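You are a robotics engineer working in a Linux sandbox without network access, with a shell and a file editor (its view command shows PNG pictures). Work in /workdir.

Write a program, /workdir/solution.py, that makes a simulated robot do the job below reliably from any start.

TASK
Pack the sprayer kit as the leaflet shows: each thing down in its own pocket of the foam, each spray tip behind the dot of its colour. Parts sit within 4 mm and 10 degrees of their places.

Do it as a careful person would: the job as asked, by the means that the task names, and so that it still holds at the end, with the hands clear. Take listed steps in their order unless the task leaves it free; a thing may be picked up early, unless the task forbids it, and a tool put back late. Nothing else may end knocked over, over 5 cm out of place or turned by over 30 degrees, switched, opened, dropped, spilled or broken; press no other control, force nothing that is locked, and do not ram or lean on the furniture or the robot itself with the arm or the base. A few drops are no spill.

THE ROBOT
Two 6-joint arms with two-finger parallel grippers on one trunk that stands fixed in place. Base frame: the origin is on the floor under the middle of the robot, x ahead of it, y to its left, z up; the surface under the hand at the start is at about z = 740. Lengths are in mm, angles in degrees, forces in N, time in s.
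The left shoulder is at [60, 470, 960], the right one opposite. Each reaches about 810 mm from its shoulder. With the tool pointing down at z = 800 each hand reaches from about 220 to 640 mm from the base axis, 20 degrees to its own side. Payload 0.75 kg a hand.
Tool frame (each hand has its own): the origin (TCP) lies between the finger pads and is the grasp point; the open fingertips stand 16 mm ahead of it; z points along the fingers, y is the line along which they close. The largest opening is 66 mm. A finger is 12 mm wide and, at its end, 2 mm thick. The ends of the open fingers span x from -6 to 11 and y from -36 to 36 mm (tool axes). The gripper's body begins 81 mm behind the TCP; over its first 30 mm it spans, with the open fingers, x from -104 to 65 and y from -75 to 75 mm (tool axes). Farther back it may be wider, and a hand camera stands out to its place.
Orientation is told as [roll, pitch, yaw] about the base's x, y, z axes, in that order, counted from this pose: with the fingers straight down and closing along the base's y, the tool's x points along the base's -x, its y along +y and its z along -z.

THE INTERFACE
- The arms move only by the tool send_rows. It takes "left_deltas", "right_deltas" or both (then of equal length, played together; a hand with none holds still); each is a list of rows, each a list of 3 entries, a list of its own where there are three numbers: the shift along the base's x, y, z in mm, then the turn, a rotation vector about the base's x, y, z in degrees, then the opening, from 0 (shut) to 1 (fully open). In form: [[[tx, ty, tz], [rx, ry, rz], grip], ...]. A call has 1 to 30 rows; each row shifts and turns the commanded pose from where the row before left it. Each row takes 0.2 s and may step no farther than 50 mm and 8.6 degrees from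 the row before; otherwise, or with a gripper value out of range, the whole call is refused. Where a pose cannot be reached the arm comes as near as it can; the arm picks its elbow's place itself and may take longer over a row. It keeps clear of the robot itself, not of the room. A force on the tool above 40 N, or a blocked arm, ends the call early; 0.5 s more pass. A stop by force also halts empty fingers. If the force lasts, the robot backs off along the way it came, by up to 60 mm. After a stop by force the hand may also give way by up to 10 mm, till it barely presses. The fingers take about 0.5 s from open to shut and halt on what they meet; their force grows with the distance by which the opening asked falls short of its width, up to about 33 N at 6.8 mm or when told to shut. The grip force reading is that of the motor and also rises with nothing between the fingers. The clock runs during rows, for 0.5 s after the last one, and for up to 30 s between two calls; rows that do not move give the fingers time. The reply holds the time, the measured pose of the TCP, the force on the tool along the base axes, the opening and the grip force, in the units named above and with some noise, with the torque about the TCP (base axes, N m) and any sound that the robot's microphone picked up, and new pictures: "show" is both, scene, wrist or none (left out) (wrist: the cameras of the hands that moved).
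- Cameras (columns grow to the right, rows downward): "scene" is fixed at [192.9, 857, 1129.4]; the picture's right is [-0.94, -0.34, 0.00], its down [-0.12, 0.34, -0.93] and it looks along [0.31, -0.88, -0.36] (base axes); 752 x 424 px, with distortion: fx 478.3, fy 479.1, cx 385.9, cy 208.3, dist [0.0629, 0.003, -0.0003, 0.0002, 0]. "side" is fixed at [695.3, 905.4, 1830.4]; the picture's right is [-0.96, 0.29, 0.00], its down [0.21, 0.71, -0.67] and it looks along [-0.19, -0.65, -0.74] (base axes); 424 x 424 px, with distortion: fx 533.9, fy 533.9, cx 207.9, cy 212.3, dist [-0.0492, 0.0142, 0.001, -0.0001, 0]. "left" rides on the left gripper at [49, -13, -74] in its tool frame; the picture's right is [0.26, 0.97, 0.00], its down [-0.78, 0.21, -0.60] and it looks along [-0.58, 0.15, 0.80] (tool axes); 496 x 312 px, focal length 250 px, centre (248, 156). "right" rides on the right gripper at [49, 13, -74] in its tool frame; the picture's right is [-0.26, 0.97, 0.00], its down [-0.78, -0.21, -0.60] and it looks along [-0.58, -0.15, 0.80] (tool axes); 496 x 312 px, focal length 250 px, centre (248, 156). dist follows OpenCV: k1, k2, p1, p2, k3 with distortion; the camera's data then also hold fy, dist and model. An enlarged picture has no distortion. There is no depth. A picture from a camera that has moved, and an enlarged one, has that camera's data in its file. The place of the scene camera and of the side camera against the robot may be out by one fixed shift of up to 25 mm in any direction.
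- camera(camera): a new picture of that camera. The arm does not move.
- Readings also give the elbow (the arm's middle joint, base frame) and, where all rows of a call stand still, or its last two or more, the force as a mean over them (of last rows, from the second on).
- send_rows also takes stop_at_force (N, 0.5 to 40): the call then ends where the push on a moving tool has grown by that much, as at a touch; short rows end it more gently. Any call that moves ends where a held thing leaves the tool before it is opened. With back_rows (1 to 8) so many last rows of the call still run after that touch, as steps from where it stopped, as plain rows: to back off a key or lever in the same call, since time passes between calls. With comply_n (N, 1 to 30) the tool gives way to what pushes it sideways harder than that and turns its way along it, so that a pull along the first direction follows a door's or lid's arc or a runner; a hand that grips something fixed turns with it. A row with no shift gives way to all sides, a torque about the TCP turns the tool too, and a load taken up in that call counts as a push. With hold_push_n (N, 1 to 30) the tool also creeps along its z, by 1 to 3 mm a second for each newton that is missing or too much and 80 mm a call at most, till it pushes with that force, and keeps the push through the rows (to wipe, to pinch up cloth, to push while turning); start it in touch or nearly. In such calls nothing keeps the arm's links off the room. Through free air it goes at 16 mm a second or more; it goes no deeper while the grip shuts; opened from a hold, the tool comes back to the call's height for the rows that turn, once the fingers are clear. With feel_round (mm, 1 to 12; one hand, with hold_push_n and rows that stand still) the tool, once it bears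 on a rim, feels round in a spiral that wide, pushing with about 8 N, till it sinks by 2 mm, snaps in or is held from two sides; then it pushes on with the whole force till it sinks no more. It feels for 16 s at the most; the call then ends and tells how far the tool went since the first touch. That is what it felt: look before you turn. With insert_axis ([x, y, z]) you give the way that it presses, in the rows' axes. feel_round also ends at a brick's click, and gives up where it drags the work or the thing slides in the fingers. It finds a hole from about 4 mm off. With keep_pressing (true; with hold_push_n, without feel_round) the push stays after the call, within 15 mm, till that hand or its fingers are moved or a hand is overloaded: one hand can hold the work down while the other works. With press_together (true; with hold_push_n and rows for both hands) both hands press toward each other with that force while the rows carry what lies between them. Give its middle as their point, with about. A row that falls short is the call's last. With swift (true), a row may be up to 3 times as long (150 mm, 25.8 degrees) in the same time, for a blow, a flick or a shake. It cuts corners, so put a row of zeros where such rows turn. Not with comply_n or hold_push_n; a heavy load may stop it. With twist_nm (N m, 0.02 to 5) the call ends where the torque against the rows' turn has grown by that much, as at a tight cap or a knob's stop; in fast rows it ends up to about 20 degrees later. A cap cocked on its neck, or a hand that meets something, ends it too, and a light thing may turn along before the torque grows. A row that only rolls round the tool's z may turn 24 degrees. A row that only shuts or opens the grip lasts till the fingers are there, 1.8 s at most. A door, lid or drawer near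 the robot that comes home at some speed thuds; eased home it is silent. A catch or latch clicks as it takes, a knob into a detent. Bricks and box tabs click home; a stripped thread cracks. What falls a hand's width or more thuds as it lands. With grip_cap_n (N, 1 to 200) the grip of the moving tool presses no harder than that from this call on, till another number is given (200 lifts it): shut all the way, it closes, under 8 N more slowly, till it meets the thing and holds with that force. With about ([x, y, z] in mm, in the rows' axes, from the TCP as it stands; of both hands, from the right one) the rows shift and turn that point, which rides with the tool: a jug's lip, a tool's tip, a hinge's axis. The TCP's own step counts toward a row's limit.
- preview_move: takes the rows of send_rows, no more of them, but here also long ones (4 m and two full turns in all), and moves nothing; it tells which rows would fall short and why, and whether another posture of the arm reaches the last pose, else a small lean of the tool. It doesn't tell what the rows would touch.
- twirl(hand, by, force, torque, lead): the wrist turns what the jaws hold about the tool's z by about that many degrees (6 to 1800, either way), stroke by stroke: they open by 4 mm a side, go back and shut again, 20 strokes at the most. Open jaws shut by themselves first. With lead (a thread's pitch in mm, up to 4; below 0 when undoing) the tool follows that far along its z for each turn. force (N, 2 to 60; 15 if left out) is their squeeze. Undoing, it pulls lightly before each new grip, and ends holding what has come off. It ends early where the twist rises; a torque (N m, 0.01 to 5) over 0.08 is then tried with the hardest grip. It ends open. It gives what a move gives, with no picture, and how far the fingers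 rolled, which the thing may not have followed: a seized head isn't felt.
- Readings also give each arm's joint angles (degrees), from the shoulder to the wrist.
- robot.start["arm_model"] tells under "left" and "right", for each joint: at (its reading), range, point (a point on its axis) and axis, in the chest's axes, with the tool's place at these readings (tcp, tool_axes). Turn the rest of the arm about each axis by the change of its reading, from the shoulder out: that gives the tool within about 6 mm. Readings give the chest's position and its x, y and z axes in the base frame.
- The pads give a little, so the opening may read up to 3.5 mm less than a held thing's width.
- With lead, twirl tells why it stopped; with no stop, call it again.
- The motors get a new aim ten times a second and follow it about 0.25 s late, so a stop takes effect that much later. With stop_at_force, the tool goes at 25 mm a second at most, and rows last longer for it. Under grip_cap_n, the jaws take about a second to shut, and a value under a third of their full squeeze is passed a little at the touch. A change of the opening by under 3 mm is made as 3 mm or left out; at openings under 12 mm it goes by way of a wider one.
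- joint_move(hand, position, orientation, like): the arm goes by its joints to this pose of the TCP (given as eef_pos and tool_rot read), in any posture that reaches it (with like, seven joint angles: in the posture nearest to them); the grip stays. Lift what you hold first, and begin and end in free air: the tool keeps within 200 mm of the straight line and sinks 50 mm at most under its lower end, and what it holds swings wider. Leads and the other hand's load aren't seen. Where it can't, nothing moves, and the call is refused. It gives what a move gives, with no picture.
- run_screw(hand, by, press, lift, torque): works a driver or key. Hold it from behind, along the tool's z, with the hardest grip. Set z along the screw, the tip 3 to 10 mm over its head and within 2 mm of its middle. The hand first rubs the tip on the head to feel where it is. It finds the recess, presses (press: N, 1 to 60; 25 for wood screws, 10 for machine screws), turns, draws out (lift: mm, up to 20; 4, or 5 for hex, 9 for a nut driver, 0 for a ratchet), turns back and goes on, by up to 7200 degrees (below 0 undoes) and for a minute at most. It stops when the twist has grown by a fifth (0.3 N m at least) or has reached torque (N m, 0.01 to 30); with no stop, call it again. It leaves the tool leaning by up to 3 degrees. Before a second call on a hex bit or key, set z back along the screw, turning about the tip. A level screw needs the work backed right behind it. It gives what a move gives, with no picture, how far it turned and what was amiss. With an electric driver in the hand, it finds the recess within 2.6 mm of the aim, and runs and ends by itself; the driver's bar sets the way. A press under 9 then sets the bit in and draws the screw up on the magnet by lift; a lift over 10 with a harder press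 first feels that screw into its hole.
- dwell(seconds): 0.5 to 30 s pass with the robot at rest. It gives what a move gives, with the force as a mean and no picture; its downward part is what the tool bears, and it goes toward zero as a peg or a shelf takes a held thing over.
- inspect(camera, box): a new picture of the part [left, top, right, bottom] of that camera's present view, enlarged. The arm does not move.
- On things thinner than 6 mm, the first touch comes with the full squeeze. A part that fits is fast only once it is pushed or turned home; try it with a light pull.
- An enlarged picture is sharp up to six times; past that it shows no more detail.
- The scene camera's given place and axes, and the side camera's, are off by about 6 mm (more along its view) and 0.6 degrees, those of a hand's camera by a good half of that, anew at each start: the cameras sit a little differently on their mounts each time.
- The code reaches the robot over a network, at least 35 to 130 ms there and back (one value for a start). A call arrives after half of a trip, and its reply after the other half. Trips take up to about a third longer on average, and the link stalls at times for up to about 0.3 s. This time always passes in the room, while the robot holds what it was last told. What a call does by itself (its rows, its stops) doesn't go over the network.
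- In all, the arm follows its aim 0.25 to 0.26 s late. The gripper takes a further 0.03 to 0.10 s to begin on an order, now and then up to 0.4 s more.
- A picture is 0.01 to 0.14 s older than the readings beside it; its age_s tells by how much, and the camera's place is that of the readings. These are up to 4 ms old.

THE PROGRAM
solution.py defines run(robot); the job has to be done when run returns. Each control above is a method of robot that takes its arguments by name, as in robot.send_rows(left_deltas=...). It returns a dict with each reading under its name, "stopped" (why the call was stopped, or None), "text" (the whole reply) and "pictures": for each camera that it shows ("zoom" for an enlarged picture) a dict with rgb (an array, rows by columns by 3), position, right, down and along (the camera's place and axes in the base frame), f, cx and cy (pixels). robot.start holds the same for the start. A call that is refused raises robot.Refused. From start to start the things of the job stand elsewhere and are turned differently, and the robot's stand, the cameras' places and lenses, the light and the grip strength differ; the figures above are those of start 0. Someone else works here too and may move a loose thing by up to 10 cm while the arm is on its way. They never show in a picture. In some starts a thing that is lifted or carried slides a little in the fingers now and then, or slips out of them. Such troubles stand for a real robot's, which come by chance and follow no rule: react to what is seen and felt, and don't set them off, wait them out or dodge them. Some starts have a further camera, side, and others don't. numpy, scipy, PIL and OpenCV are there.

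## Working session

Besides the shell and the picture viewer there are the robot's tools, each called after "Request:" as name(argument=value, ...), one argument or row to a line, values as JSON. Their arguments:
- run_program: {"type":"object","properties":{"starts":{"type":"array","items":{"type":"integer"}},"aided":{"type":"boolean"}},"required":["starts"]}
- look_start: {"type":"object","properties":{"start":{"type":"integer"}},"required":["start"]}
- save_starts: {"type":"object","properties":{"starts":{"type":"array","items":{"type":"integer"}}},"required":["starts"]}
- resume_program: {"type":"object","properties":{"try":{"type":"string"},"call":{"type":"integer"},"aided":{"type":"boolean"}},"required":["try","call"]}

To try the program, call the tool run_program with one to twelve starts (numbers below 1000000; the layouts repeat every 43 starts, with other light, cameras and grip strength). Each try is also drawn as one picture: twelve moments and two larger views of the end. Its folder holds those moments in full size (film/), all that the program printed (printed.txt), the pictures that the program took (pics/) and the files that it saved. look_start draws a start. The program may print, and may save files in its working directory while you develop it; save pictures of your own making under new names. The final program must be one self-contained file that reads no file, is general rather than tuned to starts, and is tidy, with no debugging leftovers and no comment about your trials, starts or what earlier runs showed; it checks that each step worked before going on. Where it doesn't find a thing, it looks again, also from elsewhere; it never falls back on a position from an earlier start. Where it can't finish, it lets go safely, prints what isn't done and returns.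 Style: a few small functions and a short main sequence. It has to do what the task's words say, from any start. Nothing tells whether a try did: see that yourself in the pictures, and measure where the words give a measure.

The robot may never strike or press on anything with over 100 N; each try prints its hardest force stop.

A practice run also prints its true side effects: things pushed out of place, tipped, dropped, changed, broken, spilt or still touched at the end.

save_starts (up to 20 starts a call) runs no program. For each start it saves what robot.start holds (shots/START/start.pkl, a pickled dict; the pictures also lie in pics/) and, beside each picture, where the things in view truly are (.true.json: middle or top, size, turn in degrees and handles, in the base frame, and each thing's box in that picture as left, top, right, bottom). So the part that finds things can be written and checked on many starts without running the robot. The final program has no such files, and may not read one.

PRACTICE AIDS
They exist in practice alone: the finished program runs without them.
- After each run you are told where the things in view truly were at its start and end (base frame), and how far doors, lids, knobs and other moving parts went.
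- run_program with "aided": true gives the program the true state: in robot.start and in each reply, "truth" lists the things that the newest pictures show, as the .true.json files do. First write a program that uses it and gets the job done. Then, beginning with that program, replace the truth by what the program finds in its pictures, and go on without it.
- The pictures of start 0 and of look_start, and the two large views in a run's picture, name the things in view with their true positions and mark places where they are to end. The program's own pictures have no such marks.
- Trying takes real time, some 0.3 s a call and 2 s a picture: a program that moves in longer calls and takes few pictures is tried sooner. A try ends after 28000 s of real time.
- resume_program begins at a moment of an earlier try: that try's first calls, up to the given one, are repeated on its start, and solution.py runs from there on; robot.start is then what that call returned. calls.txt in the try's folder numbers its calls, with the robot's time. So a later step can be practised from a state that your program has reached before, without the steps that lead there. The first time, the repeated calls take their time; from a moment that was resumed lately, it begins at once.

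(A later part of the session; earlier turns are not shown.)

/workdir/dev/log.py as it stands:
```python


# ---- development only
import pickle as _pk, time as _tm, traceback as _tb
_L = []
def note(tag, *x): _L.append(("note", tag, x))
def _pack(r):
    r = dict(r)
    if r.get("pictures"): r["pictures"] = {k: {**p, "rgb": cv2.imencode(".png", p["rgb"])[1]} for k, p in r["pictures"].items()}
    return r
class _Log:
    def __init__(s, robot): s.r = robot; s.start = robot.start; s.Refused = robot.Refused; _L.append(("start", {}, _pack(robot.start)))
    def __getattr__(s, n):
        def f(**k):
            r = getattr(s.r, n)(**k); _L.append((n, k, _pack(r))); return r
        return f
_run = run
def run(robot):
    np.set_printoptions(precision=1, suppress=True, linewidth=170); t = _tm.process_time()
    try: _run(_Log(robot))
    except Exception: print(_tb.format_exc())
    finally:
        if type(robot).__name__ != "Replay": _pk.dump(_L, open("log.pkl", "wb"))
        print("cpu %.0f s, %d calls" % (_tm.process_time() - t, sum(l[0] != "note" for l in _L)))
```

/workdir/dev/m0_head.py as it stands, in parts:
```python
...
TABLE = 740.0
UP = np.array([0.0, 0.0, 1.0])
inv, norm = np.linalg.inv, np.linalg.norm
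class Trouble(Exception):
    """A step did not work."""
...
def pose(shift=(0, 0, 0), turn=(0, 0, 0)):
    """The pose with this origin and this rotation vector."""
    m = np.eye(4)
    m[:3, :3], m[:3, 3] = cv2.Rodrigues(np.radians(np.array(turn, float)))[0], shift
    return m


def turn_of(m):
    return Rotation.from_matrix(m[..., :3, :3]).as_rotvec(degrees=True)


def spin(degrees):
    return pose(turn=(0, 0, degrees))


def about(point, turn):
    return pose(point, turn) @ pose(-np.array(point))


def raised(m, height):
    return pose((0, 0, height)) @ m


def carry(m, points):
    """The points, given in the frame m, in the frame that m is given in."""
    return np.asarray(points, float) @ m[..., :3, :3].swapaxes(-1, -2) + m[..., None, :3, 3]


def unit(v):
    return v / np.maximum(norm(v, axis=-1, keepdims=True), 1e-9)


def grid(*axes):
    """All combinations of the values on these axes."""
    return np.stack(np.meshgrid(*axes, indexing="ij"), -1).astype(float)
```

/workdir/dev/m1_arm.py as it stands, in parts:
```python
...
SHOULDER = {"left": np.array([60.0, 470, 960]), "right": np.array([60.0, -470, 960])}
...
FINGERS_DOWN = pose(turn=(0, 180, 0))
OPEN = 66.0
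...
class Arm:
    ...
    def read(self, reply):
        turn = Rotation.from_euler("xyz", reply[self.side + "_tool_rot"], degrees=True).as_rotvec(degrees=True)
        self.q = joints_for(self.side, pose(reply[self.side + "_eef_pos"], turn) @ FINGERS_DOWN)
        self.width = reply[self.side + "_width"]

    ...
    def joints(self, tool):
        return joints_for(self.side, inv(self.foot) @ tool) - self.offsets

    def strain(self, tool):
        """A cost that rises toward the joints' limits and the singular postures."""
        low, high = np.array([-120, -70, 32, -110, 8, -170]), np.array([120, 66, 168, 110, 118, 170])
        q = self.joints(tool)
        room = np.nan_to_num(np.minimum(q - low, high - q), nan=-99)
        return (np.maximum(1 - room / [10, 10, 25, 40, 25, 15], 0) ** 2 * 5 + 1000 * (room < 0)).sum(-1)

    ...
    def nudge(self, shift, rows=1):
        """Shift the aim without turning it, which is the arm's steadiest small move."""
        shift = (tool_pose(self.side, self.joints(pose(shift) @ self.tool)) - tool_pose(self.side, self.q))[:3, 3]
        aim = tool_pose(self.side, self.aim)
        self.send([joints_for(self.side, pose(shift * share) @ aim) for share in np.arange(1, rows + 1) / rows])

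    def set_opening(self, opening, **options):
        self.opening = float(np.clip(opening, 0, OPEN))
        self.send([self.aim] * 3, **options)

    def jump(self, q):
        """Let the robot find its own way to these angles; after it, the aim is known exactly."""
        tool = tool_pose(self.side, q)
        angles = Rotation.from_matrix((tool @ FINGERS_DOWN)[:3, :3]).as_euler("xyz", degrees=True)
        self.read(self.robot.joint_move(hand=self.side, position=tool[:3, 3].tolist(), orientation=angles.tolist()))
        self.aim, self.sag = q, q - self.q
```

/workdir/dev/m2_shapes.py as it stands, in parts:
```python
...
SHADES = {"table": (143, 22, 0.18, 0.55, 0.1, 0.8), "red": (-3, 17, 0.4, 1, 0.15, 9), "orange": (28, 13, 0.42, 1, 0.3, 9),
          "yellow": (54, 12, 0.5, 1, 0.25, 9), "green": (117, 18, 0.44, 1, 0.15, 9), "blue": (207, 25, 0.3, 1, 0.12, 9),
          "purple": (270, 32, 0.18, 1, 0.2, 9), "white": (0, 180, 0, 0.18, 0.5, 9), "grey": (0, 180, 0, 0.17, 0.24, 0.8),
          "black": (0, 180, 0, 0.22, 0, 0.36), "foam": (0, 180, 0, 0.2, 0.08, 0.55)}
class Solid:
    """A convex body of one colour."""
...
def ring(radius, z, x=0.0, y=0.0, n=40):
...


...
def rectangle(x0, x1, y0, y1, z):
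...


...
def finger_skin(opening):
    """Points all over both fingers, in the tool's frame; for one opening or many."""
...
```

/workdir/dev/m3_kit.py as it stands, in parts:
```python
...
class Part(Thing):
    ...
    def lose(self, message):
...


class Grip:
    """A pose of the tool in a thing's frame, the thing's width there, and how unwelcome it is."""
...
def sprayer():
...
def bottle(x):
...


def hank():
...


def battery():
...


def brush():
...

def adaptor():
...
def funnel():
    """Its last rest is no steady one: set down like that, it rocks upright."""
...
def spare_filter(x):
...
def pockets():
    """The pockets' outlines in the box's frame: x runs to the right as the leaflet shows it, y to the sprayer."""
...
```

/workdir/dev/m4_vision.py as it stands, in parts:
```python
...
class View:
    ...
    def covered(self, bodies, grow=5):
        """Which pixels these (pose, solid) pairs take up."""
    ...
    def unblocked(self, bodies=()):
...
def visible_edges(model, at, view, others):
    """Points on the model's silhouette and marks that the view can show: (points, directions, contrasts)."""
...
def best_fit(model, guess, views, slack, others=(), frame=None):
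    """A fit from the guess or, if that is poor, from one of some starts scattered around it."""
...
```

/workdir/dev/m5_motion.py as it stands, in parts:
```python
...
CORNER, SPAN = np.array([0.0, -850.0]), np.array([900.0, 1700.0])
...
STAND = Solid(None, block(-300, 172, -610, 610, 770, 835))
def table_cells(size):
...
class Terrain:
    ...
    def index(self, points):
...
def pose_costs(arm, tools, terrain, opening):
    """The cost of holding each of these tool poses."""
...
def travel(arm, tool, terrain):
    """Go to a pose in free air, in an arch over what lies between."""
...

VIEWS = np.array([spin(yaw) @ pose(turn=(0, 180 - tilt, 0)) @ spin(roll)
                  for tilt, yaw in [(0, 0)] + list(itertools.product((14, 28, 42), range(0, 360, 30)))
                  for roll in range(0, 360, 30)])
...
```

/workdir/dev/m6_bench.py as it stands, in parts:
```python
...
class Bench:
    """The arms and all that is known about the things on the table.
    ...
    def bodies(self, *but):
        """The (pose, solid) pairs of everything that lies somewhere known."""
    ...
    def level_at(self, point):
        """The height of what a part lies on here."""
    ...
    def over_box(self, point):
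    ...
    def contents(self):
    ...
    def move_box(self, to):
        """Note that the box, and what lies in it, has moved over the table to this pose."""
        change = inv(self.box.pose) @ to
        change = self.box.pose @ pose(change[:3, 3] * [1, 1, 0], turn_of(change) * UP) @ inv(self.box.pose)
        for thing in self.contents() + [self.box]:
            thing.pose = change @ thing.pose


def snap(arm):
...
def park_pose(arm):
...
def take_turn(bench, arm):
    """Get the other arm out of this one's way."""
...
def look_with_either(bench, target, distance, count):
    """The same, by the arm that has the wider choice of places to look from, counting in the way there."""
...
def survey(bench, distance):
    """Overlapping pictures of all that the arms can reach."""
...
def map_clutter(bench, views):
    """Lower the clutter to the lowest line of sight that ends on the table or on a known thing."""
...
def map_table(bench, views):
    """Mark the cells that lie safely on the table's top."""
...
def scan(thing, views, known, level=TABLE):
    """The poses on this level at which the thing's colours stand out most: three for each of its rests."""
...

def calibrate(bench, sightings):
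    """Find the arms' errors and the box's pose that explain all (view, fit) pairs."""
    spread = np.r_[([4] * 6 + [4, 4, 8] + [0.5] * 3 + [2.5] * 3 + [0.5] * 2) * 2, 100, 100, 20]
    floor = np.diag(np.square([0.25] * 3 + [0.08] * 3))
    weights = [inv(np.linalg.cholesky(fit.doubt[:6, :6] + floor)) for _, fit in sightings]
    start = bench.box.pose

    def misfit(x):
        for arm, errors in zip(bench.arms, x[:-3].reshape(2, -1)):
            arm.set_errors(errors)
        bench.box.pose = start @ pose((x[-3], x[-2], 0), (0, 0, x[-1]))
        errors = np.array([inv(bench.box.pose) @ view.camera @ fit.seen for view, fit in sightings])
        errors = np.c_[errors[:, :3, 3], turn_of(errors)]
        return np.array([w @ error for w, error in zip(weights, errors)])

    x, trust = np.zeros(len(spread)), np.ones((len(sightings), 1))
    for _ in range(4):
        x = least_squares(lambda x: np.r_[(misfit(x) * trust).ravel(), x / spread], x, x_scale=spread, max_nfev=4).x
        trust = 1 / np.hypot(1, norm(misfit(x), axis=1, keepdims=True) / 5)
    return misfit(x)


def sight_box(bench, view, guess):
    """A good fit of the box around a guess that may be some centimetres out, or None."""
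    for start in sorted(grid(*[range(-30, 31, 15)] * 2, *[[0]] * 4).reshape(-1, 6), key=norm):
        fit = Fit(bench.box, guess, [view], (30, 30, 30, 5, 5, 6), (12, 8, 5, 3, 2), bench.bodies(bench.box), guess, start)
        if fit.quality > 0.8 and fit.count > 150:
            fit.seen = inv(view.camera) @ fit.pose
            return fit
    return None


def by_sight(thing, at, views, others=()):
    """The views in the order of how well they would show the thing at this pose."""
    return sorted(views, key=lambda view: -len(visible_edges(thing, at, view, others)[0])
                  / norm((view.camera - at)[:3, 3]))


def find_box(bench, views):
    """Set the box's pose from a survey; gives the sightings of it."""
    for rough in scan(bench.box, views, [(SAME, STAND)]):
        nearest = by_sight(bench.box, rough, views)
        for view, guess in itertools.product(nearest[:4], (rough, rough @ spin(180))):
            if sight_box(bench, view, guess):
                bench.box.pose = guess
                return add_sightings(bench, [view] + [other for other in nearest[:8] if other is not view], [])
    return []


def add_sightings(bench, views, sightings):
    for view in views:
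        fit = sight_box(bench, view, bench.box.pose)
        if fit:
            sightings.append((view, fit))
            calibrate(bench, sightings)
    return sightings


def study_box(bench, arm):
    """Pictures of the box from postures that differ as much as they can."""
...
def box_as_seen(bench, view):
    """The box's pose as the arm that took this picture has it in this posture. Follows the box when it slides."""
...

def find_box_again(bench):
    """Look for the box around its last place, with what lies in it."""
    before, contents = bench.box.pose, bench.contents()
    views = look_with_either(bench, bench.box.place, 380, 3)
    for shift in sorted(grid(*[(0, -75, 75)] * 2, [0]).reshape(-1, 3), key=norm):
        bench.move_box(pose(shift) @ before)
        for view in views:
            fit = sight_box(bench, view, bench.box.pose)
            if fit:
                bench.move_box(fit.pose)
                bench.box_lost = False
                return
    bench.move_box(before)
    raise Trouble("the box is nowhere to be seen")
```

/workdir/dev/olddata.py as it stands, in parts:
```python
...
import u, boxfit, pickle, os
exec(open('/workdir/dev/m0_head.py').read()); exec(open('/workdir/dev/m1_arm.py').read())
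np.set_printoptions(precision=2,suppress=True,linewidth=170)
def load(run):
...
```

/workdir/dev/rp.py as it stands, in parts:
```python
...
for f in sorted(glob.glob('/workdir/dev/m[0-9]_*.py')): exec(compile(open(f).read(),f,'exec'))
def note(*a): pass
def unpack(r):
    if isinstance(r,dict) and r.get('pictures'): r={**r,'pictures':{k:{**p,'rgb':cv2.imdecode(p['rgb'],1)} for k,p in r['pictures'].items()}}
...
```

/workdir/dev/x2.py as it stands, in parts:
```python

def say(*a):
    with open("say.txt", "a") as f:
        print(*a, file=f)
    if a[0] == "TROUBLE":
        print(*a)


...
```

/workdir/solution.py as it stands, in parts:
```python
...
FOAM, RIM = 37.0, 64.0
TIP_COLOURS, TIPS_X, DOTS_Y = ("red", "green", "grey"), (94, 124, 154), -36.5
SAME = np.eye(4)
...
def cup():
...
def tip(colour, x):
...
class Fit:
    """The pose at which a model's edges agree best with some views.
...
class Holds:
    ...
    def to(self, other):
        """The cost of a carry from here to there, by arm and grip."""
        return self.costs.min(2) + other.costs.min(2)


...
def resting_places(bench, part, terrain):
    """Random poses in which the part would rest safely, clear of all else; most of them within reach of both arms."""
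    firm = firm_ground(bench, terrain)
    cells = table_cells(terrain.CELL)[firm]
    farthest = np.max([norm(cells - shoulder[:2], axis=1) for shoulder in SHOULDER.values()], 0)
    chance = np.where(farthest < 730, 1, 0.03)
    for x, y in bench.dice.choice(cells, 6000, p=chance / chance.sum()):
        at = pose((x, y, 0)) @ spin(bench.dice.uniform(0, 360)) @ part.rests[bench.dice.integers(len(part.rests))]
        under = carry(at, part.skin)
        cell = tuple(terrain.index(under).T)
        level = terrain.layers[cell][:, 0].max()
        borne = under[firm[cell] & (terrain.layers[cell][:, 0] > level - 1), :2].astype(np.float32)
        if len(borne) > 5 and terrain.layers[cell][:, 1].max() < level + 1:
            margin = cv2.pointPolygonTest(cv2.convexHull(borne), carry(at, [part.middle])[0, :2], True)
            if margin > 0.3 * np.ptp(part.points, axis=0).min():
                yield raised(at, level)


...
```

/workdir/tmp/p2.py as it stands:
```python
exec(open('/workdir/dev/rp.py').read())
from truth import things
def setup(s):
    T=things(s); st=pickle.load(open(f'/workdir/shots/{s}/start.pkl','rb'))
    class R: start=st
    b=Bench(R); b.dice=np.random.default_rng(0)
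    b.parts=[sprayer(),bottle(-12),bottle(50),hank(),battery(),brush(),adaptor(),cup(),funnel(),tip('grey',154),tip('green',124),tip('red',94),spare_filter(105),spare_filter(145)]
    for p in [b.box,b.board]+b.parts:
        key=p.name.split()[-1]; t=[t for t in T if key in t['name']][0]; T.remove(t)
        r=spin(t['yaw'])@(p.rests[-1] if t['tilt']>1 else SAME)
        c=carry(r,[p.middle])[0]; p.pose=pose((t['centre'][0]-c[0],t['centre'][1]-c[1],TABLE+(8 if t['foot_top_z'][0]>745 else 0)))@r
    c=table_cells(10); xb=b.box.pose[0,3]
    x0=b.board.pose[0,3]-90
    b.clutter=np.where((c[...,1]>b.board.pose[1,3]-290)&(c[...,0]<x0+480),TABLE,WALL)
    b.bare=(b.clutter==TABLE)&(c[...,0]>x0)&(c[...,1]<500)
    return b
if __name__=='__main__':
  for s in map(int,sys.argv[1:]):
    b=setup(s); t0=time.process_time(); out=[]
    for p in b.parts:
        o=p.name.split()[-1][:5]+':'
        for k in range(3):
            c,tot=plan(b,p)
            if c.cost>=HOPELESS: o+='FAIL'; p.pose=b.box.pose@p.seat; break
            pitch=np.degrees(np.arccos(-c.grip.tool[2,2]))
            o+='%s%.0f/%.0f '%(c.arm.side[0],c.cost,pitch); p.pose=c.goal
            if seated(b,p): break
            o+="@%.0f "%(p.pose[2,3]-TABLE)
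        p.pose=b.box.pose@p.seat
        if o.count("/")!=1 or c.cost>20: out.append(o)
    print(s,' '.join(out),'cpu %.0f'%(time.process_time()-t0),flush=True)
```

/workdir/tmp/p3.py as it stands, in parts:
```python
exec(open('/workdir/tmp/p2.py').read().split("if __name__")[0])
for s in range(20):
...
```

```bash
cd /workdir && python3 - <<'EOF'
s=open('/workdir/dev/m6_bench.py').read()
a=s.index("def sight_box("); b=s.index("def add_sightings(")
s=s[:a]+'''def sight_box(bench, view, guess):
    """A good fit of the box around a guess that may be some centimetres out, or None."""
    inside = [(guess @ inv(bench.box.pose) @ part.pose, solid) for part in bench.contents() for solid in part.solids]
    for start in sorted(grid(*[range(-30, 31, 15)] * 2, *[[0]] * 4).reshape(-1, 6), key=norm):
        fit = Fit(bench.box, guess, [view], (30, 30, 30, 5, 5, 6), (12, 8, 5, 3, 2), inside, guess, start)
        if fit.quality > 0.8 and fit.count > 150:
            fit.seen = inv(view.camera) @ fit.pose
            return fit
    return None


def by_sight(thing, at, views, others=()):
    """The views in the order of how well they would show the thing at this pose."""
    return sorted(views, key=lambda view: -len(visible_edges(thing, at, view, others)[0])
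                  / norm((view.camera - at)[:3, 3]))


def find_box(bench, views):
    """Give the box the pose that these views show; tells whether they do."""
    for rough in scan(bench.box, views, [(SAME, STAND)]):
        for view, guess in itertools.product(by_sight(bench.box, rough, views)[:4], (rough, rough @ spin(180))):
            fit = sight_box(bench, view, guess)
            if fit:
                bench.move_box(fit.pose)
                return True
    return False


'''+s[b:]
s=s.replace('''            calibrate(bench, sightings)
    return sightings
''','''            calibrate(bench, sightings)
''')
s=s[:s.index("def find_box_again(")].rstrip()+"\n\n"
s=s.replace('''        change = inv(self.box.pose) @ to
        change = self.box.pose @ pose(change[:3, 3] * [1, 1, 0], turn_of(change) * UP) @ inv(self.box.pose)
        for thing in self.contents() + [self.box]:
            thing.pose = change @ thing.pose
''','''        to = pose((to[0, 3], to[1, 3], TABLE)) @ spin(np.degrees(np.arctan2(to[1, 0], to[0, 0])))
        for part in self.contents():
            part.pose = to @ inv(self.box.pose) @ part.pose
        self.box.pose = to
''')
open('/workdir/dev/m6_bench.py','w').write(s)
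EOF
cat > dev/m7_find.py <<'EOF'

# ---------------------------------------------------------------- finding the parts

def overlap(thing, at, views, others):
    """How well the thing's outline and the patch of its colours cover each other, from 0 to 1."""
    both = either = 0
    for view in views:
        inside, clear = view.covered([(at, solid) for solid in thing.solids], 1), view.unblocked(others)
        near = cv2.distanceTransform((~inside).astype(np.uint8), cv2.DIST_L2, 3) < 0.4 * np.sqrt(inside.sum())
        painted = near & np.any([view.painted(solid.colour) for solid in thing.solids if solid.colour in SHADES], 0)
        both, either = both + (inside & painted & clear).sum(), either + ((inside | painted) & clear).sum()
    return both / max(either, 30)


def candidates(bench, thing, views, level):
    """Where the thing may lie, as (merit, pose) pairs: flat on the table, or anyhow at about this level in the box."""
    others, colours = bench.bodies(thing), {None} | {solid.colour for solid in thing.solids}
    known = [(at, solid) for at, solid in bench.bodies(thing, bench.board) + [(SAME, STAND)]
             if level == TABLE or solid.colour in colours]
    for rough in scan(thing, views, known, level):
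        middle = carry(rough, [thing.middle])[0]
        if bench.over_box(middle) != (level > TABLE):
            continue
        nearest = by_sight(thing, rough, views, others)[:4]
        for guess in rough, about(middle, (0, 0, 180)) @ rough:
            if level == TABLE:
                guess = raised(guess, bench.level_at(middle) - TABLE)
                fit = Fit(thing, guess, nearest, (10, 10, 0.1, 0.1, 0.1, 10), (10, 6, 4, 3), others)
            else:
                fit = best_fit(thing, guess, nearest, (6, 6, 10, 12, 12, 10), others)
            yield fit.quality ** 2 * overlap(thing, fit.pose, nearest, known) * (1 - tilt(rough) / 3000), fit.pose


def find(bench, thing, views, levels=(TABLE,)):
    """Give the thing the best pose that these views offer; tells whether that is good enough."""
    found = [pair for level in levels for pair in candidates(bench, thing, views, level)]
    merit, best = max(found + [(0, None)], key=lambda pair: pair[0])
    say("  find", thing.name, "%.2f" % merit, None if best is None else (carry(best, [thing.middle])[0], round(tilt(best))), np.sort([m for m, _ in found])[::-1][:6].round(2).tolist())  # DEV
    note("find", thing.name, best, len(views))  # DEV
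    thing.pose = best if merit > 0.22 else None
    return thing.pose is not None


def search(bench, place, shows):
    """Look around a place, then all over the table, till the views pass this test; tells whether they did."""
    place = np.append(place[:2], TABLE + 20)
    return shows(look_with_either(bench, place, 320, 4)) or shows(survey(bench, 380))


def read_dots(bench, views):
    """The tips' colours in the order of the dots, from left to right."""
    def share(colour, x):
        dot = [(bench.box.pose, Solid(None, np.vstack([ring(3, z, x, DOTS_Y) for z in (FOAM, FOAM + 0.1)])))]
        return sum((view.painted(colour) & view.covered(dot, 1) & view.unblocked()).sum() for view in views)

    shares = {(colour, x): share(colour, x) for colour in TIP_COLOURS for x in TIPS_X}
    return max(itertools.permutations(TIP_COLOURS), key=lambda order: sum(map(shares.get, zip(order, TIPS_X))))


def check(bench, part):
    """Measure from three sides how a part lies in the box."""
    views = look_with_either(bench, part.place, 115 + part.radius, 3)
    for view, box in [(view, box_as_seen(bench, view)) for view in views]:
        view.offset = bench.box.pose @ inv(box)
    fit = best_fit(part, part.pose, views, (3, 3, 5, 8, 8, 3), bench.bodies(part))
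    say("  check", part.name, "q %.2f n %d" % (fit.quality, fit.count), fit.change)  # DEV
    note("check", part.name, part.pose, fit.pose, [view.offset for view in views], [p.pose for p in bench.parts], bench.box.pose)  # DEV
    if fit.quality < 0.6:
        part.lose("is not where it was put")
    part.pose, part.doubtful = fit.pose, False


def seated(bench, part):
    """Whether the part lies in its pocket, with room to spare on what the job allows."""
    if part.pose is None:
        return False
    errors = inv(bench.box.pose @ part.seat) @ part.pose @ part.twins
    error = errors[norm(turn_of(errors), axis=1).argmin()]
    shift, rise = carry(error, [part.middle])[0] - part.middle, (carry(error, part.points) - part.points)[:, 2].max()
    return bool(norm(shift) < 3.3 and rise < 4 and norm(turn_of(error)) < 12)

EOF
cat > dev/m8_plan.py <<'EOF'

# ---------------------------------------------------------------- planning a carry

LIFT = 85.0
GRASP_ROOM, RELEASE_ROOM = 12.0, 6.0
DETOUR, HOPELESS = 40.0, 300.0


class Holds:
    """What it costs to hold a thing at a pose, by arm, grip and twin."""

    def __init__(self, arms, thing, at, grips=None):
        self.arms, self.grips, self.poses = arms, grips or thing.grips, at @ thing.twins
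        self.tools = self.poses @ np.array([grip.tool for grip in self.grips])[:, None]
        lean, skew = tilt(self.tools @ FINGERS_DOWN), self.tools[..., 2, 1]
        unease = (lean / 28) ** 2 + 1000 * (lean > 62) + 100 * skew ** 2 + [[grip.cost / 2] for grip in self.grips]
        self.costs = np.array([arm.strain(self.tools) + arm.strain(raised(self.tools, LIFT)) / 2 + unease
                               for arm in arms])

    def among(self, terrain, room, height=0.0):
        """Add the cost of coming near other things with the fingers this much wider than the thing."""
        i, j = np.nonzero(self.costs.min(0) < HOPELESS)
        widths = np.array([grip.width for grip in self.grips])
        self.costs[:, i, j] += terrain.cost(raised(self.tools[i, j], height), widths[i] + room)
        return self

    def to(self, other):
        """The cost of a carry from here to there, by arm and grip."""
        return self.costs.min(2) + other.costs.min(2)


def holds_at_seat(bench, arms, part, grips=None):
    """The more steeply the camera looks down on a part, the more exactly it can be set in."""
    holds = Holds(arms, part, bench.box.pose @ part.seat, grips).among(bench.terrain(part), RELEASE_ROOM, 5)
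    for arm, costs in zip(arms, holds.costs):
        costs += (np.degrees(np.arccos(holds.tools[..., 2, :3] @ unit(arm.lens[:3, 3]))) / 12) ** 2
    return holds


def both_ends(bench, part):
    return Holds(bench.arms, part, part.pose).among(bench.terrain(), GRASP_ROOM), holds_at_seat(bench, bench.arms, part)


class Carry:
    """The best arm and grip between two Holds; start is the first pose, turned to suit the grip."""

    def __init__(self, first, last):
        costs = first.to(last)
        a, g = np.unravel_index(costs.argmin(), costs.shape)
        self.arm, self.grip, self.cost = first.arms[a], first.grips[g], costs[a, g]
        self.start = first.poses[first.costs[a, g].argmin()]


def firm_ground(bench, terrain):
    """Which of the terrain's cells can bear a part: bare table, foam, and the flat tops of packed bottles."""
    top = terrain.layers[..., 0]
    firm = cv2.resize(bench.bare.astype(np.uint8), top.shape[::-1], interpolation=cv2.INTER_NEAREST) & (top <= TABLE)
    patches = [(bench.box, rectangle(-172, 172, -127, 127, 0), 1)] + [(bench.box, pocket, 0) for pocket in pockets()]
    patches += [(part, rectangle(-17, 17, -44, 26, 0), 1) for part in bench.parts
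                if part.name == "bottle" and seated(bench, part)]
    for thing, outline, value in patches:
        cv2.fillPoly(firm, [terrain.index(carry(thing.pose, outline))[:, ::-1].astype(np.int32)], value)
    return firm > 0


def resting_places(bench, part, terrain):
    """Random poses in which the part would rest safely, clear of all else; most of them within reach of both arms."""
    firm = firm_ground(bench, terrain)
    cells = table_cells(terrain.CELL)[firm]
    farthest = np.max([norm(cells - shoulder[:2], axis=1) for shoulder in SHOULDER.values()], 0)
    chance = np.where(farthest < 730, 1, 0.03)
    for x, y in bench.dice.choice(cells, 6000, p=chance / chance.sum()):
        rest = part.rests[bench.dice.integers(len(part.rests)) * bench.dice.integers(2)]
        at = pose((x, y, 0)) @ spin(bench.dice.uniform(0, 360)) @ rest
        under = carry(at, part.skin)
        cell = tuple(terrain.index(under).T)
        level = terrain.layers[cell][:, 0].max()
        borne = under[firm[cell] & (terrain.layers[cell][:, 0] > level - 1), :2].astype(np.float32)
        if len(borne) > 5 and terrain.layers[cell][:, 1].max() < level + 1:
            margin = cv2.pointPolygonTest(cv2.convexHull(borne), carry(at, [part.middle])[0, :2], True)
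            if margin > 0.3 * np.ptp(part.points, axis=0).min():
                yield raised(at, level)


def plan(bench, part):
    """The next carry of this part: to its seat or, if that is awkward, to a stop from which it is easier."""
    here, seat = both_ends(bench, part)
    way, part.stop, terrain = Carry(here, seat), None, bench.terrain(part)
    best = way.cost if way.cost < HOPELESS else np.inf

    def by_way_of(stop):
        return here.to(stop).min() + min(stop.to(seat).min(), HOPELESS) + DETOUR + tilt(stop.poses[0]) / 3

    if best > DETOUR and seat.costs.min() < HOPELESS:
        places = itertools.islice(resting_places(bench, part, terrain), 1200 // int(len(part.twins) ** 0.5))
        for stop in sorted((Holds(bench.arms, part, at) for at in places), key=by_way_of)[:150]:
            if by_way_of(stop) < best and by_way_of(stop.among(terrain, GRASP_ROOM)) < best:
                way, part.stop, best = Carry(here, stop), stop.poses[0], by_way_of(stop)
    say(part.name, way.arm.side, "cost %.0f total %.0f lean %.0f" % (way.cost, best, tilt(way.start @ way.grip.tool @ FINGERS_DOWN)), "" if part.stop is None else ("stop", part.stop[:3, 3], round(tilt(part.stop))))  # DEV
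    return way


def destination(bench, arm):
    """Where the load is to go: as planned, unless it has shifted too much in the fingers for that."""
    part, terrain = arm.load, bench.terrain()
    grips = [Grip(inv(part.held), part.width)]

    def holds_at(stop):
        if stop is None:
            return holds_at_seat(bench, [arm], part, grips)
        return Holds([arm], part, stop, grips).among(terrain, RELEASE_ROOM)

    if holds_at(part.stop).costs.min() >= HOPELESS:
        part.stop = min(itertools.islice(resting_places(bench, part, terrain), 300), default=part.stop,
                        key=lambda stop: holds_at(stop).costs.min())
    holds = holds_at(part.stop)
    return holds.poses[holds.costs.argmin()]


def room_for_box(bench, shift, terrain):
    """Whether the box can slide this far and stay on the table without touching anything."""
    swept = np.vstack([carry(pose(share * shift) @ bench.box.pose, bench.box.skin) for share in (0.25, 0.5, 0.75, 1)])
    swept = swept[(abs(carry(inv(bench.box.pose), swept)) > bench.box.points.max(0) + 1)[:, :2].any(1)]
    footing = ((carry(pose(shift) @ bench.box.pose, rectangle(-100, 100, -80, 80, 0))[:, :2] - CORNER) / 10).astype(int)
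    return terrain.depth(swept)[1] < 1 and bench.bare[tuple(footing.clip(0, np.array(bench.bare.shape) - 1).T)].all()


def helpful_shift(bench, part):
    """How far to slide the box if it stands too far off for this part, or too close to it."""
    def hardship(shift):
        bench.move_box(pose(shift) @ home)
        cost = sum(min(holds.costs.min(), 2 * HOPELESS) for holds in both_ends(bench, part))
        bench.move_box(home)
        return cost

    home, terrain, choice = bench.box.pose, bench.terrain(bench.box, *bench.contents()), np.zeros(3)
    best = hardship(choice)
    for shift in sorted(grid(*[range(-175, 176, 25)] * 2, [0]).reshape(-1, 3), key=norm)[1:]:
        effort = 1.5 * DETOUR + 0.3 * norm(shift)
        if effort < best and room_for_box(bench, shift, terrain):
            best, choice = min((best, choice), (effort + hardship(shift), shift), key=lambda pair: pair[0])
    return choice

EOF
cat > dev/m9_work.py <<'EOF'

# ---------------------------------------------------------------- picking and putting

def reach(arm, tool, tolerance=1.5):
    """Go to a nearby pose, and again if the arm comes to rest off it."""
    for _ in range(3):
        arm.step(arm.joints(tool))
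        if norm((arm.tool - tool)[:3, 3]) < tolerance and norm(turn_of(inv(arm.tool) @ tool)) < tolerance / 3:
            return


def rise(arm, height):
    arm.step(arm.joints(raised(arm.tool, height)))


def lower(arm, tool, patience):
    """Creep down to this pose, till the arm lags that far behind; tells how far short it ends."""
    lag = 0.0
    trace = ""  # DEV
    while lag < patience and (short := arm.tool[2, 3] - tool[2, 3]) > 1:
        trace += "(%.1f %.1f %.1f|%.0f)" % (*(tool - arm.tool)[:3, 3], lag)  # DEV
        arm.nudge([*(0.5 * (tool - arm.tool)[:2, 3]), -2])
        lag = max(lag + 2 - short + arm.tool[2, 3] - tool[2, 3], 0)
    say("    ", trace, (tool - arm.tool)[:3, 3], turn_of(tool @ inv(arm.tool)))  # DEV
    return arm.tool[2, 3] - tool[2, 3]


def lookout(arm, tool, height, terrain):
    """A pose at this height over a grasp, from which the camera has the grasp in the middle of its picture."""
    heading = unit(np.cross(tool[:3, 1], UP))
    tools = np.array([pose(height * (UP + share * heading)) @ tool for share in np.arange(-1.2, 1.3, 0.2)])
    seen = carry(inv(tools @ arm.lens), [tool[:3, 3]])[:, 0]
    return tools[(pose_costs(arm, tools, terrain, OPEN) + 100 * (unit(seen)[:, 1] + 0.1) ** 2).argmin()]


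def look_closely(bench, arm, part):
    """Correct the part's pose from a picture taken near it."""
    fit = best_fit(part, part.pose, [snap(arm)], (6, 6, 0.8, 1, 1, 6), bench.bodies(part))
    say("  close q %.2f n %d" % (fit.quality, fit.count), fit.change)  # DEV
    note("close", part.name, part.pose, fit.pose)  # DEV
    if fit.quality < 0.62:
        part.lose("is not where it was")
    part.pose = fit.pose


def pick(bench, part, way):
    arm, grip, terrain = way.arm, way.grip, bench.terrain()
    take_turn(bench, arm)
    part.pose, arm.opening = way.start, OPEN
    travel(arm, lookout(arm, part.pose @ grip.tool, LIFT, terrain), terrain)
    look_closely(bench, arm, part)
    reach(arm, lookout(arm, part.pose @ grip.tool, 45, terrain), 4)
    look_closely(bench, arm, part)
    arm.opening = min(grip.width + GRASP_ROOM, OPEN)
    reach(arm, raised(part.pose @ grip.tool, 35), 3)
    reach(arm, part.pose @ grip.tool)
    arm.set_opening(0, grip_cap_n=part.squeeze)
    view = snap(arm)
    fit = Fit(part, part.pose, [view], (2, 2, 0.1, 0.2, 0.2, 3), (3, 2, 1, 1), bench.bodies(part))
    say("  grip %.1f/%.1f q %.2f n %d" % (arm.width, grip.width, fit.quality, fit.count), fit.change, (inv(part.pose @ grip.tool) @ arm.tool)[:3, 3])  # DEV
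    note("grip", part.name, part.pose, fit.pose)  # DEV
    if not -4 < arm.width - grip.width < 2:
        part.lose("is not properly between the fingers")
    arm.load, part.pose, part.held, part.width = part, None, inv(view.tool) @ fit.pose, grip.width
    rise(arm, LIFT)
    look_at_load(arm)


def look_at_load(arm):
    """Notice whether the part has shifted in the fingers; gives the picture."""
    view, part = snap(arm), arm.load
    same = Fit(part, view.tool @ part.held, [view], (0.1,) * 6, (1, 1))
    moved = best_fit(part, view.tool @ part.held, [view], (5, 0.5, 5, 1.5, 10, 1.5), frame=view.tool)
    say("  held q %.2f n %d | q %.2f n %d" % (same.quality, same.count, moved.quality, moved.count), moved.change)  # DEV
    note("held", part.name, same.pose, moved.pose)  # DEV
    if moved.quality > max(same.quality + 0.15, 0.6):
        part.held = inv(view.tool) @ moved.pose
    return view


def set_in(bench, arm, goal):
    """Lower the load into its pocket; where it meets the foam instead, try again along a spiral."""
    part, terrain, in_box = arm.load, bench.terrain(), inv(bench.box.pose) @ goal
    depth = FOAM - part.seat[2, 3]
    spare = terrain.depth(carry(raised(goal @ inv(part.held), -1), finger_skin(part.width + RELEASE_ROOM)))[0]

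    def aim():
        view = look_at_load(arm)
        return box_as_seen(bench, view) @ in_box @ inv(part.held)

    tool = aim()
    for attempt in range(12):
        reach(arm, raised(tool, depth + 16))
        tool = aim()
        beside = pose(carry(spin(137.5 * attempt), [(0.75 * np.sqrt(attempt), 0, 0)])[0]) @ tool
        arm.step(arm.joints(raised(beside, depth + 7)))
        if lower(arm, raised(beside, min(spare, 5)), 8) < max(depth - 12, 2.5):
            break
    say("  tries", attempt + 1, "spare %.1f" % spare)  # DEV
    return bench.box.pose @ in_box


def put(bench, arm):
    """Set the load down, in its pocket or at its stop, and let go."""
    part, goal = arm.load, destination(bench, arm)
    take_turn(bench, arm)
    travel(arm, raised(goal @ inv(part.held), LIFT), bench.terrain())
    if part.stop is None:
        goal = set_in(bench, arm, goal)
    else:
        view = look_at_load(arm)
        seen = box_as_seen(bench, view) @ inv(bench.box.pose) @ goal if bench.over_box(goal[:3, 3]) else goal
        reach(arm, raised(seen @ inv(part.held), 10))
        lower(arm, raised(seen @ inv(part.held), -3), 5)
    arm.load, part.pose, part.doubtful = None, goal, part.stop is None
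    arm.set_opening(part.width + RELEASE_ROOM)
    rise(arm, 30)
    arm.opening = OPEN
    rise(arm, LIFT - 30)


def drag_box(bench, shift):
    """Slide the box over the table, by the place on its wall that lies in line with its middle."""
    box, terrain = bench.box, bench.terrain()
    here = Holds(bench.arms, box, box.pose).among(terrain, GRASP_ROOM)
    here.costs += (np.cross(here.tools[..., :3, 3] - box.place, unit(shift))[..., 2] / 8) ** 2
    way = Carry(here, Holds(bench.arms, box, pose(shift) @ box.pose))
    say("drag", shift, way.arm.side, "cost %.0f" % way.cost, way.grip.tool[:3, 3])  # DEV
    if way.cost >= HOPELESS:
        raise Trouble("there is no hold on the box")
    arm, steps = way.arm, int(norm(shift) / 20) + 1
    take_turn(bench, arm)
    arm.opening = way.grip.width + GRASP_ROOM
    travel(arm, raised(box.pose @ way.grip.tool, 60), terrain)
    tool = box_as_seen(bench, snap(arm)) @ way.grip.tool
    reach(arm, raised(tool, 25), 3)
    reach(arm, tool, 3)
    arm.set_opening(0, grip_cap_n=15)
    bench.box_lost = True
    for step in range(steps):
        arm.step(arm.joints(pose(shift * (step + 1) / steps) @ tool))
        bench.move_box(pose(shift / steps) @ box.pose)
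        bench.dragged += shift / steps
    arm.set_opening(way.grip.width + GRASP_ROOM)
    rise(arm, 60)
    arm.opening = OPEN


# ---------------------------------------------------------------- the job

def back_off(bench):
    """After a mishap: notice a lost load, free empty fingers, and lift the hands."""
    for arm in bench.arms:
        if arm.load and arm.width < arm.load.width - 5:
            arm.load.last_place, arm.load = arm.tool[:3, 3], None
        if not arm.load and arm.opening < OPEN:
            arm.set_opening(max(arm.opening, arm.width + RELEASE_ROOM))
        if arm.tool[2, 3] < TABLE + LIFT + 30:
            rise(arm, TABLE + LIFT + 40 - arm.tool[2, 3])
        arm.opening = arm.opening if arm.load else OPEN


def persist(bench, step, *about_what, times=30):
    """Repeat a step for as long as it says that there is more to do, backing off after each mishap."""
    mishap = False
    for _ in range(times):
        try:
            if mishap:
                back_off(bench)
            mishap = False
            if not step(bench, *about_what):
                return
        except (Trouble, bench.robot.Refused) as trouble:
            print(trouble)
            say("TROUBLE", trouble)  # DEV
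            mishap = True


def tidy_up(bench):
    """Find the box again if need be, or set down what a hand holds; tells whether there was such a thing to do."""
    holding = [arm for arm in bench.arms if arm.load]
    if bench.box_lost:
        bench.box_lost = not search(bench, bench.box.place, functools.partial(find_box, bench))
    elif holding:
        put(bench, holding[0])
    else:
        return False
    return True


def pack(bench, part):
    """Take the next step toward having this part in its pocket; tells whether there are more."""
    if tidy_up(bench):
        return True
    if part.pose is None:
        levels = (TABLE, TABLE + 32, TABLE + 58)
        found = search(bench, part.last_place, lambda views: find(bench, part, views, levels))
        part.doubtful = found and bench.over_box(part.place)
        return found
    if part.doubtful:
        check(bench, part)
        return True
    if seated(bench, part):
        return False
    shift = helpful_shift(bench, part)
    if shift.any():
        drag_box(bench, shift)
        return True
    way = plan(bench, part)
    if way.cost < HOPELESS:
        pick(bench, part, way)
    return way.cost < HOPELESS


def return_box(bench):
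    """Slide the box back to where it stood."""
    if tidy_up(bench):
        return True
    if norm(bench.dragged) < 15:
        return False
    drag_box(bench, -bench.dragged)
    return True


def take_stock(bench):
    """Find the box, calibrate both arms on it, then find the parts; tells whether that has to be done anew."""
    for arm in bench.arms:
        arm.jump(arm.joints(park_pose(arm)))
    views, sightings = survey(bench, bench.dice.uniform(400, 430)), []
    if not find_box(bench, views):
        return True
    add_sightings(bench, by_sight(bench.box, bench.box.pose, views)[:8], sightings)
    map_clutter(bench, views)
    for arm in bench.arms[::-1]:
        add_sightings(bench, study_box(bench, arm), sightings)
    say(len(sightings), "rms", calibrate(bench, sightings).std().round(2), "box", bench.box.pose[:2, 3], turn_of(bench.box.pose)[2])  # DEV
    note("cal", [(a.offsets, a.lens, a.foot) for a in bench.arms], bench.box.pose)  # DEV
    if any(sum(view.arm is arm for view, _ in sightings) < 4 for arm in bench.arms):
        return True
    tips = [tip(*pair) for pair in zip(read_dots(bench, [view for view, _ in sightings]), TIPS_X)]
    bench.parts = [sprayer(), bottle(-12), bottle(50), hank(), battery(), brush(), adaptor(), cup(), funnel(),
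                   *tips[::-1], spare_filter(105), spare_filter(145)]
    for thing in [bench.board] + sorted(bench.parts, key=lambda part: -part.radius):
        find(bench, thing, views)
    map_clutter(bench, views)
    map_table(bench, views)
    note("found", [t.pose for t in [bench.board] + bench.parts], bench.clutter, bench.bare)  # DEV
    return False


def clear_hands(bench):
    """Park both hands; what one still holds it first lowers onto whatever lies below."""
    for arm in bench.arms:
        if arm.load:
            lower(arm, raised(arm.tool, TABLE - arm.tool[2, 3]), 6)
            arm.load = None
            arm.set_opening(OPEN)
            rise(arm, LIFT)
        travel(arm, park_pose(arm), bench.terrain())


def report(bench):
    left = [part.name for part in bench.parts if part.doubtful or not seated(bench, part)]
    if not bench.parts:
        print("Not done: the box was not found, so nothing is packed.")
    elif left:
        print("Not done: not known to lie in its pocket:", ", ".join(left))
    elif norm(bench.dragged) > 40:
        print("Not done: all is packed, but the box is not back in its place.")
    else:
        print("Done: each part was seen to lie in its pocket.")


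def run(robot):
    bench = Bench(robot)
    persist(bench, take_stock, times=3)
    for _ in range(2):
        for part in bench.parts:
            part.doubtful |= seated(bench, part)
            persist(bench, pack, part)
    persist(bench, return_box, times=8)
    persist(bench, clear_hands, times=3)
    report(bench)
EOF
python3 - <<'EOF'
s=open('/workdir/dev/m0_head.py').read()
s=s.replace('''def spin(degrees):''','''def tilt(m):
    """How far the z axis of a pose leans from the vertical."""
    return np.degrees(np.arccos(np.clip(m[..., 2, 2], -1, 1)))


def spin(degrees):''')
open('/workdir/dev/m0_head.py','w').write(s)
s=open('/workdir/dev/m5_motion.py').read()
s=s.replace("for tilt, yaw in","for lean, yaw in").replace("180 - tilt","180 - lean")
open('/workdir/dev/m5_motion.py','w').write(s)
s=open('/workdir/dev/log.py').read()
s=s.replace("def _pack(r):",'''def say(*a):
    with open("say.txt", "a") as f: print(*a, file=f)
def _pack(r):''')
open('/workdir/dev/log.py','w').write(s)
s=open('/workdir/dev/rp.py').read()
s=s.replace("def note(*a): pass","def note(*a): pass\ndef say(*a): pass")
open('/workdir/dev/rp.py','w').write(s)
s=open('/workdir/tmp/p2.py').read()
s=s.replace("(p.rests[-1] if t['tilt']>1 else SAME)","p.rests[1 if t['tilt']>30 else 0]")
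s=s[:s.index("if __name__")]+'''if __name__=='__main__':
  for s in map(int,sys.argv[1:]):
    b=setup(s); t0=time.process_time(); out=[]
    for p in b.parts:
        o=p.name.split()[-1][:5]+':'
        for k in range(4):
            sh=helpful_shift(b,p)
            if sh.any(): o+='DRAG%s '%sh[:2]; b.move_box(pose(sh)@b.box.pose); b.dragged+=sh; continue
            c=plan(b,p)
            if c.cost>=HOPELESS: o+='FAIL'; break
            o+='%s%.0f/%.0f '%(c.arm.side[0],c.cost,tilt(c.start@c.grip.tool@FINGERS_DOWN))
            if p.stop is None: break
            p.pose=p.stop; o+="@%.0f,%.0f "%(carry(p.pose,p.points)[:,2].min()-TABLE,tilt(p.pose))
        p.pose=b.box.pose@p.seat
        if o.count("/")!=1 or c.cost>20 or 'DRAG' in o: out.append(o)
    print(s,' '.join(out),'cpu %.0f'%(time.process_time()-t0),flush=True)
'''
open('/workdir/tmp/p2.py','w').write(s)
EOF
./build.sh dev/log.py; python3 tmp/p2.py 0 1 2 3 4 5 6 7 8 9 > tmp/a.txt 2>&1 & python3 tmp/p2.py 10 11 12 13 14 15 16 17 18 19 > tmp/b.txt 2>&1; wait; cat tmp/a.txt tmp/b.txt
```

```text
0 spray:l24/43  bottl:l0/0 @0,0 r3/25  bottl:l0/0 @0,0 r3/25  hank:l0/0 @0,0 r5/20  cpu 11
1 batte:r52/28  cpu 8
2 spray:l28/33  bottl:l1/15 @37,0 r3/25  hank:l0/5 @0,0 r5/20  cpu 10
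3 bottl:l0/0 @0,0 r3/30  filte:r50/42  cpu 9
4 bottl:l0/5 @0,0 r6/30  bottl:l0/0 @0,0 r8/35  hank:l3/30 @59,0 r5/20  brush:l2/30 @59,0 r3/25  adapt:DRAG[-50.  50.] r0/10 @59,0 l8/40  funne:r0/10 @59,0 l3/25  cpu 19
5 bottl:l0/0 @0,0 r3/25  bottl:l0/0 @0,0 r3/25  hank:l0/0 @0,0 r4/20  cpu 11
6  cpu 6
7  cpu 7
8 brush:l1/15 @59,0 r3/25  tip:r0/5 @37,0 l3/25  filte:r174/48 @59,0 l3/25  cpu 26
9  cpu 7
10 bottl:l1/5 @59,0 r3/25  cpu 9
11 bottl:l0/0 @0,0 r3/25  cpu 8
12 bottl:l1/15 @59,0 r3/25  cpu 9
13 bottl:l0/0 @0,0 l4/35  bottl:l0/0 @0,0 r3/25  hank:l0/0 @0,0 r5/20  cpu 10
14 bottl:l0/0 @0,0 r3/25  hank:l0/0 @0,0 r5/20  cpu 10
15 spray:l2/3 @0,3 l12/43 @37,3 l10/48 @37,3 l12/48 @37,3  bottl:l0/0 @0,0 l26/45  hank:DRAG[-75.  25.] l6/25  batte:r5/35 @59,0 l50/30  brush:l2/25 @59,0 r10/40  adapt:r4/35 @59,0 l3/25  cup:r3/35 @59,0 l2/25  tip:r2/30 @59,0 l3/25  tip:r1/20 @37,0 l2/25  tip:r2/25 @37,0 l2/25  filte:r6/40 @59,0 l2/25  filte:r1/20 @37,0 l2/25  cpu 24
16 spray:l2/18 @0,3 l14/53 @37,3 r138/53  bottl:l1/20 @0,0 r4/35  bottl:l0/0 @0,0 r2/25  hank:l0/0 @0,0 r5/20  adapt:r25/20  cpu 13
17 spray:l3/18 @37,3 r4/28  bottl:l0/5 @0,0 r3/25  bottl:l0/0 @0,0 r3/25  hank:l0/5 @0,0 r4/20  cpu 14
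18 spray:l4/23 @37,3 r4/28  bottl:l0/0 @0,0 r3/25  bottl:l0/0 @0,0 r3/25  hank:l0/5 @0,0 r5/15  cpu 12
19  cpu 6
```

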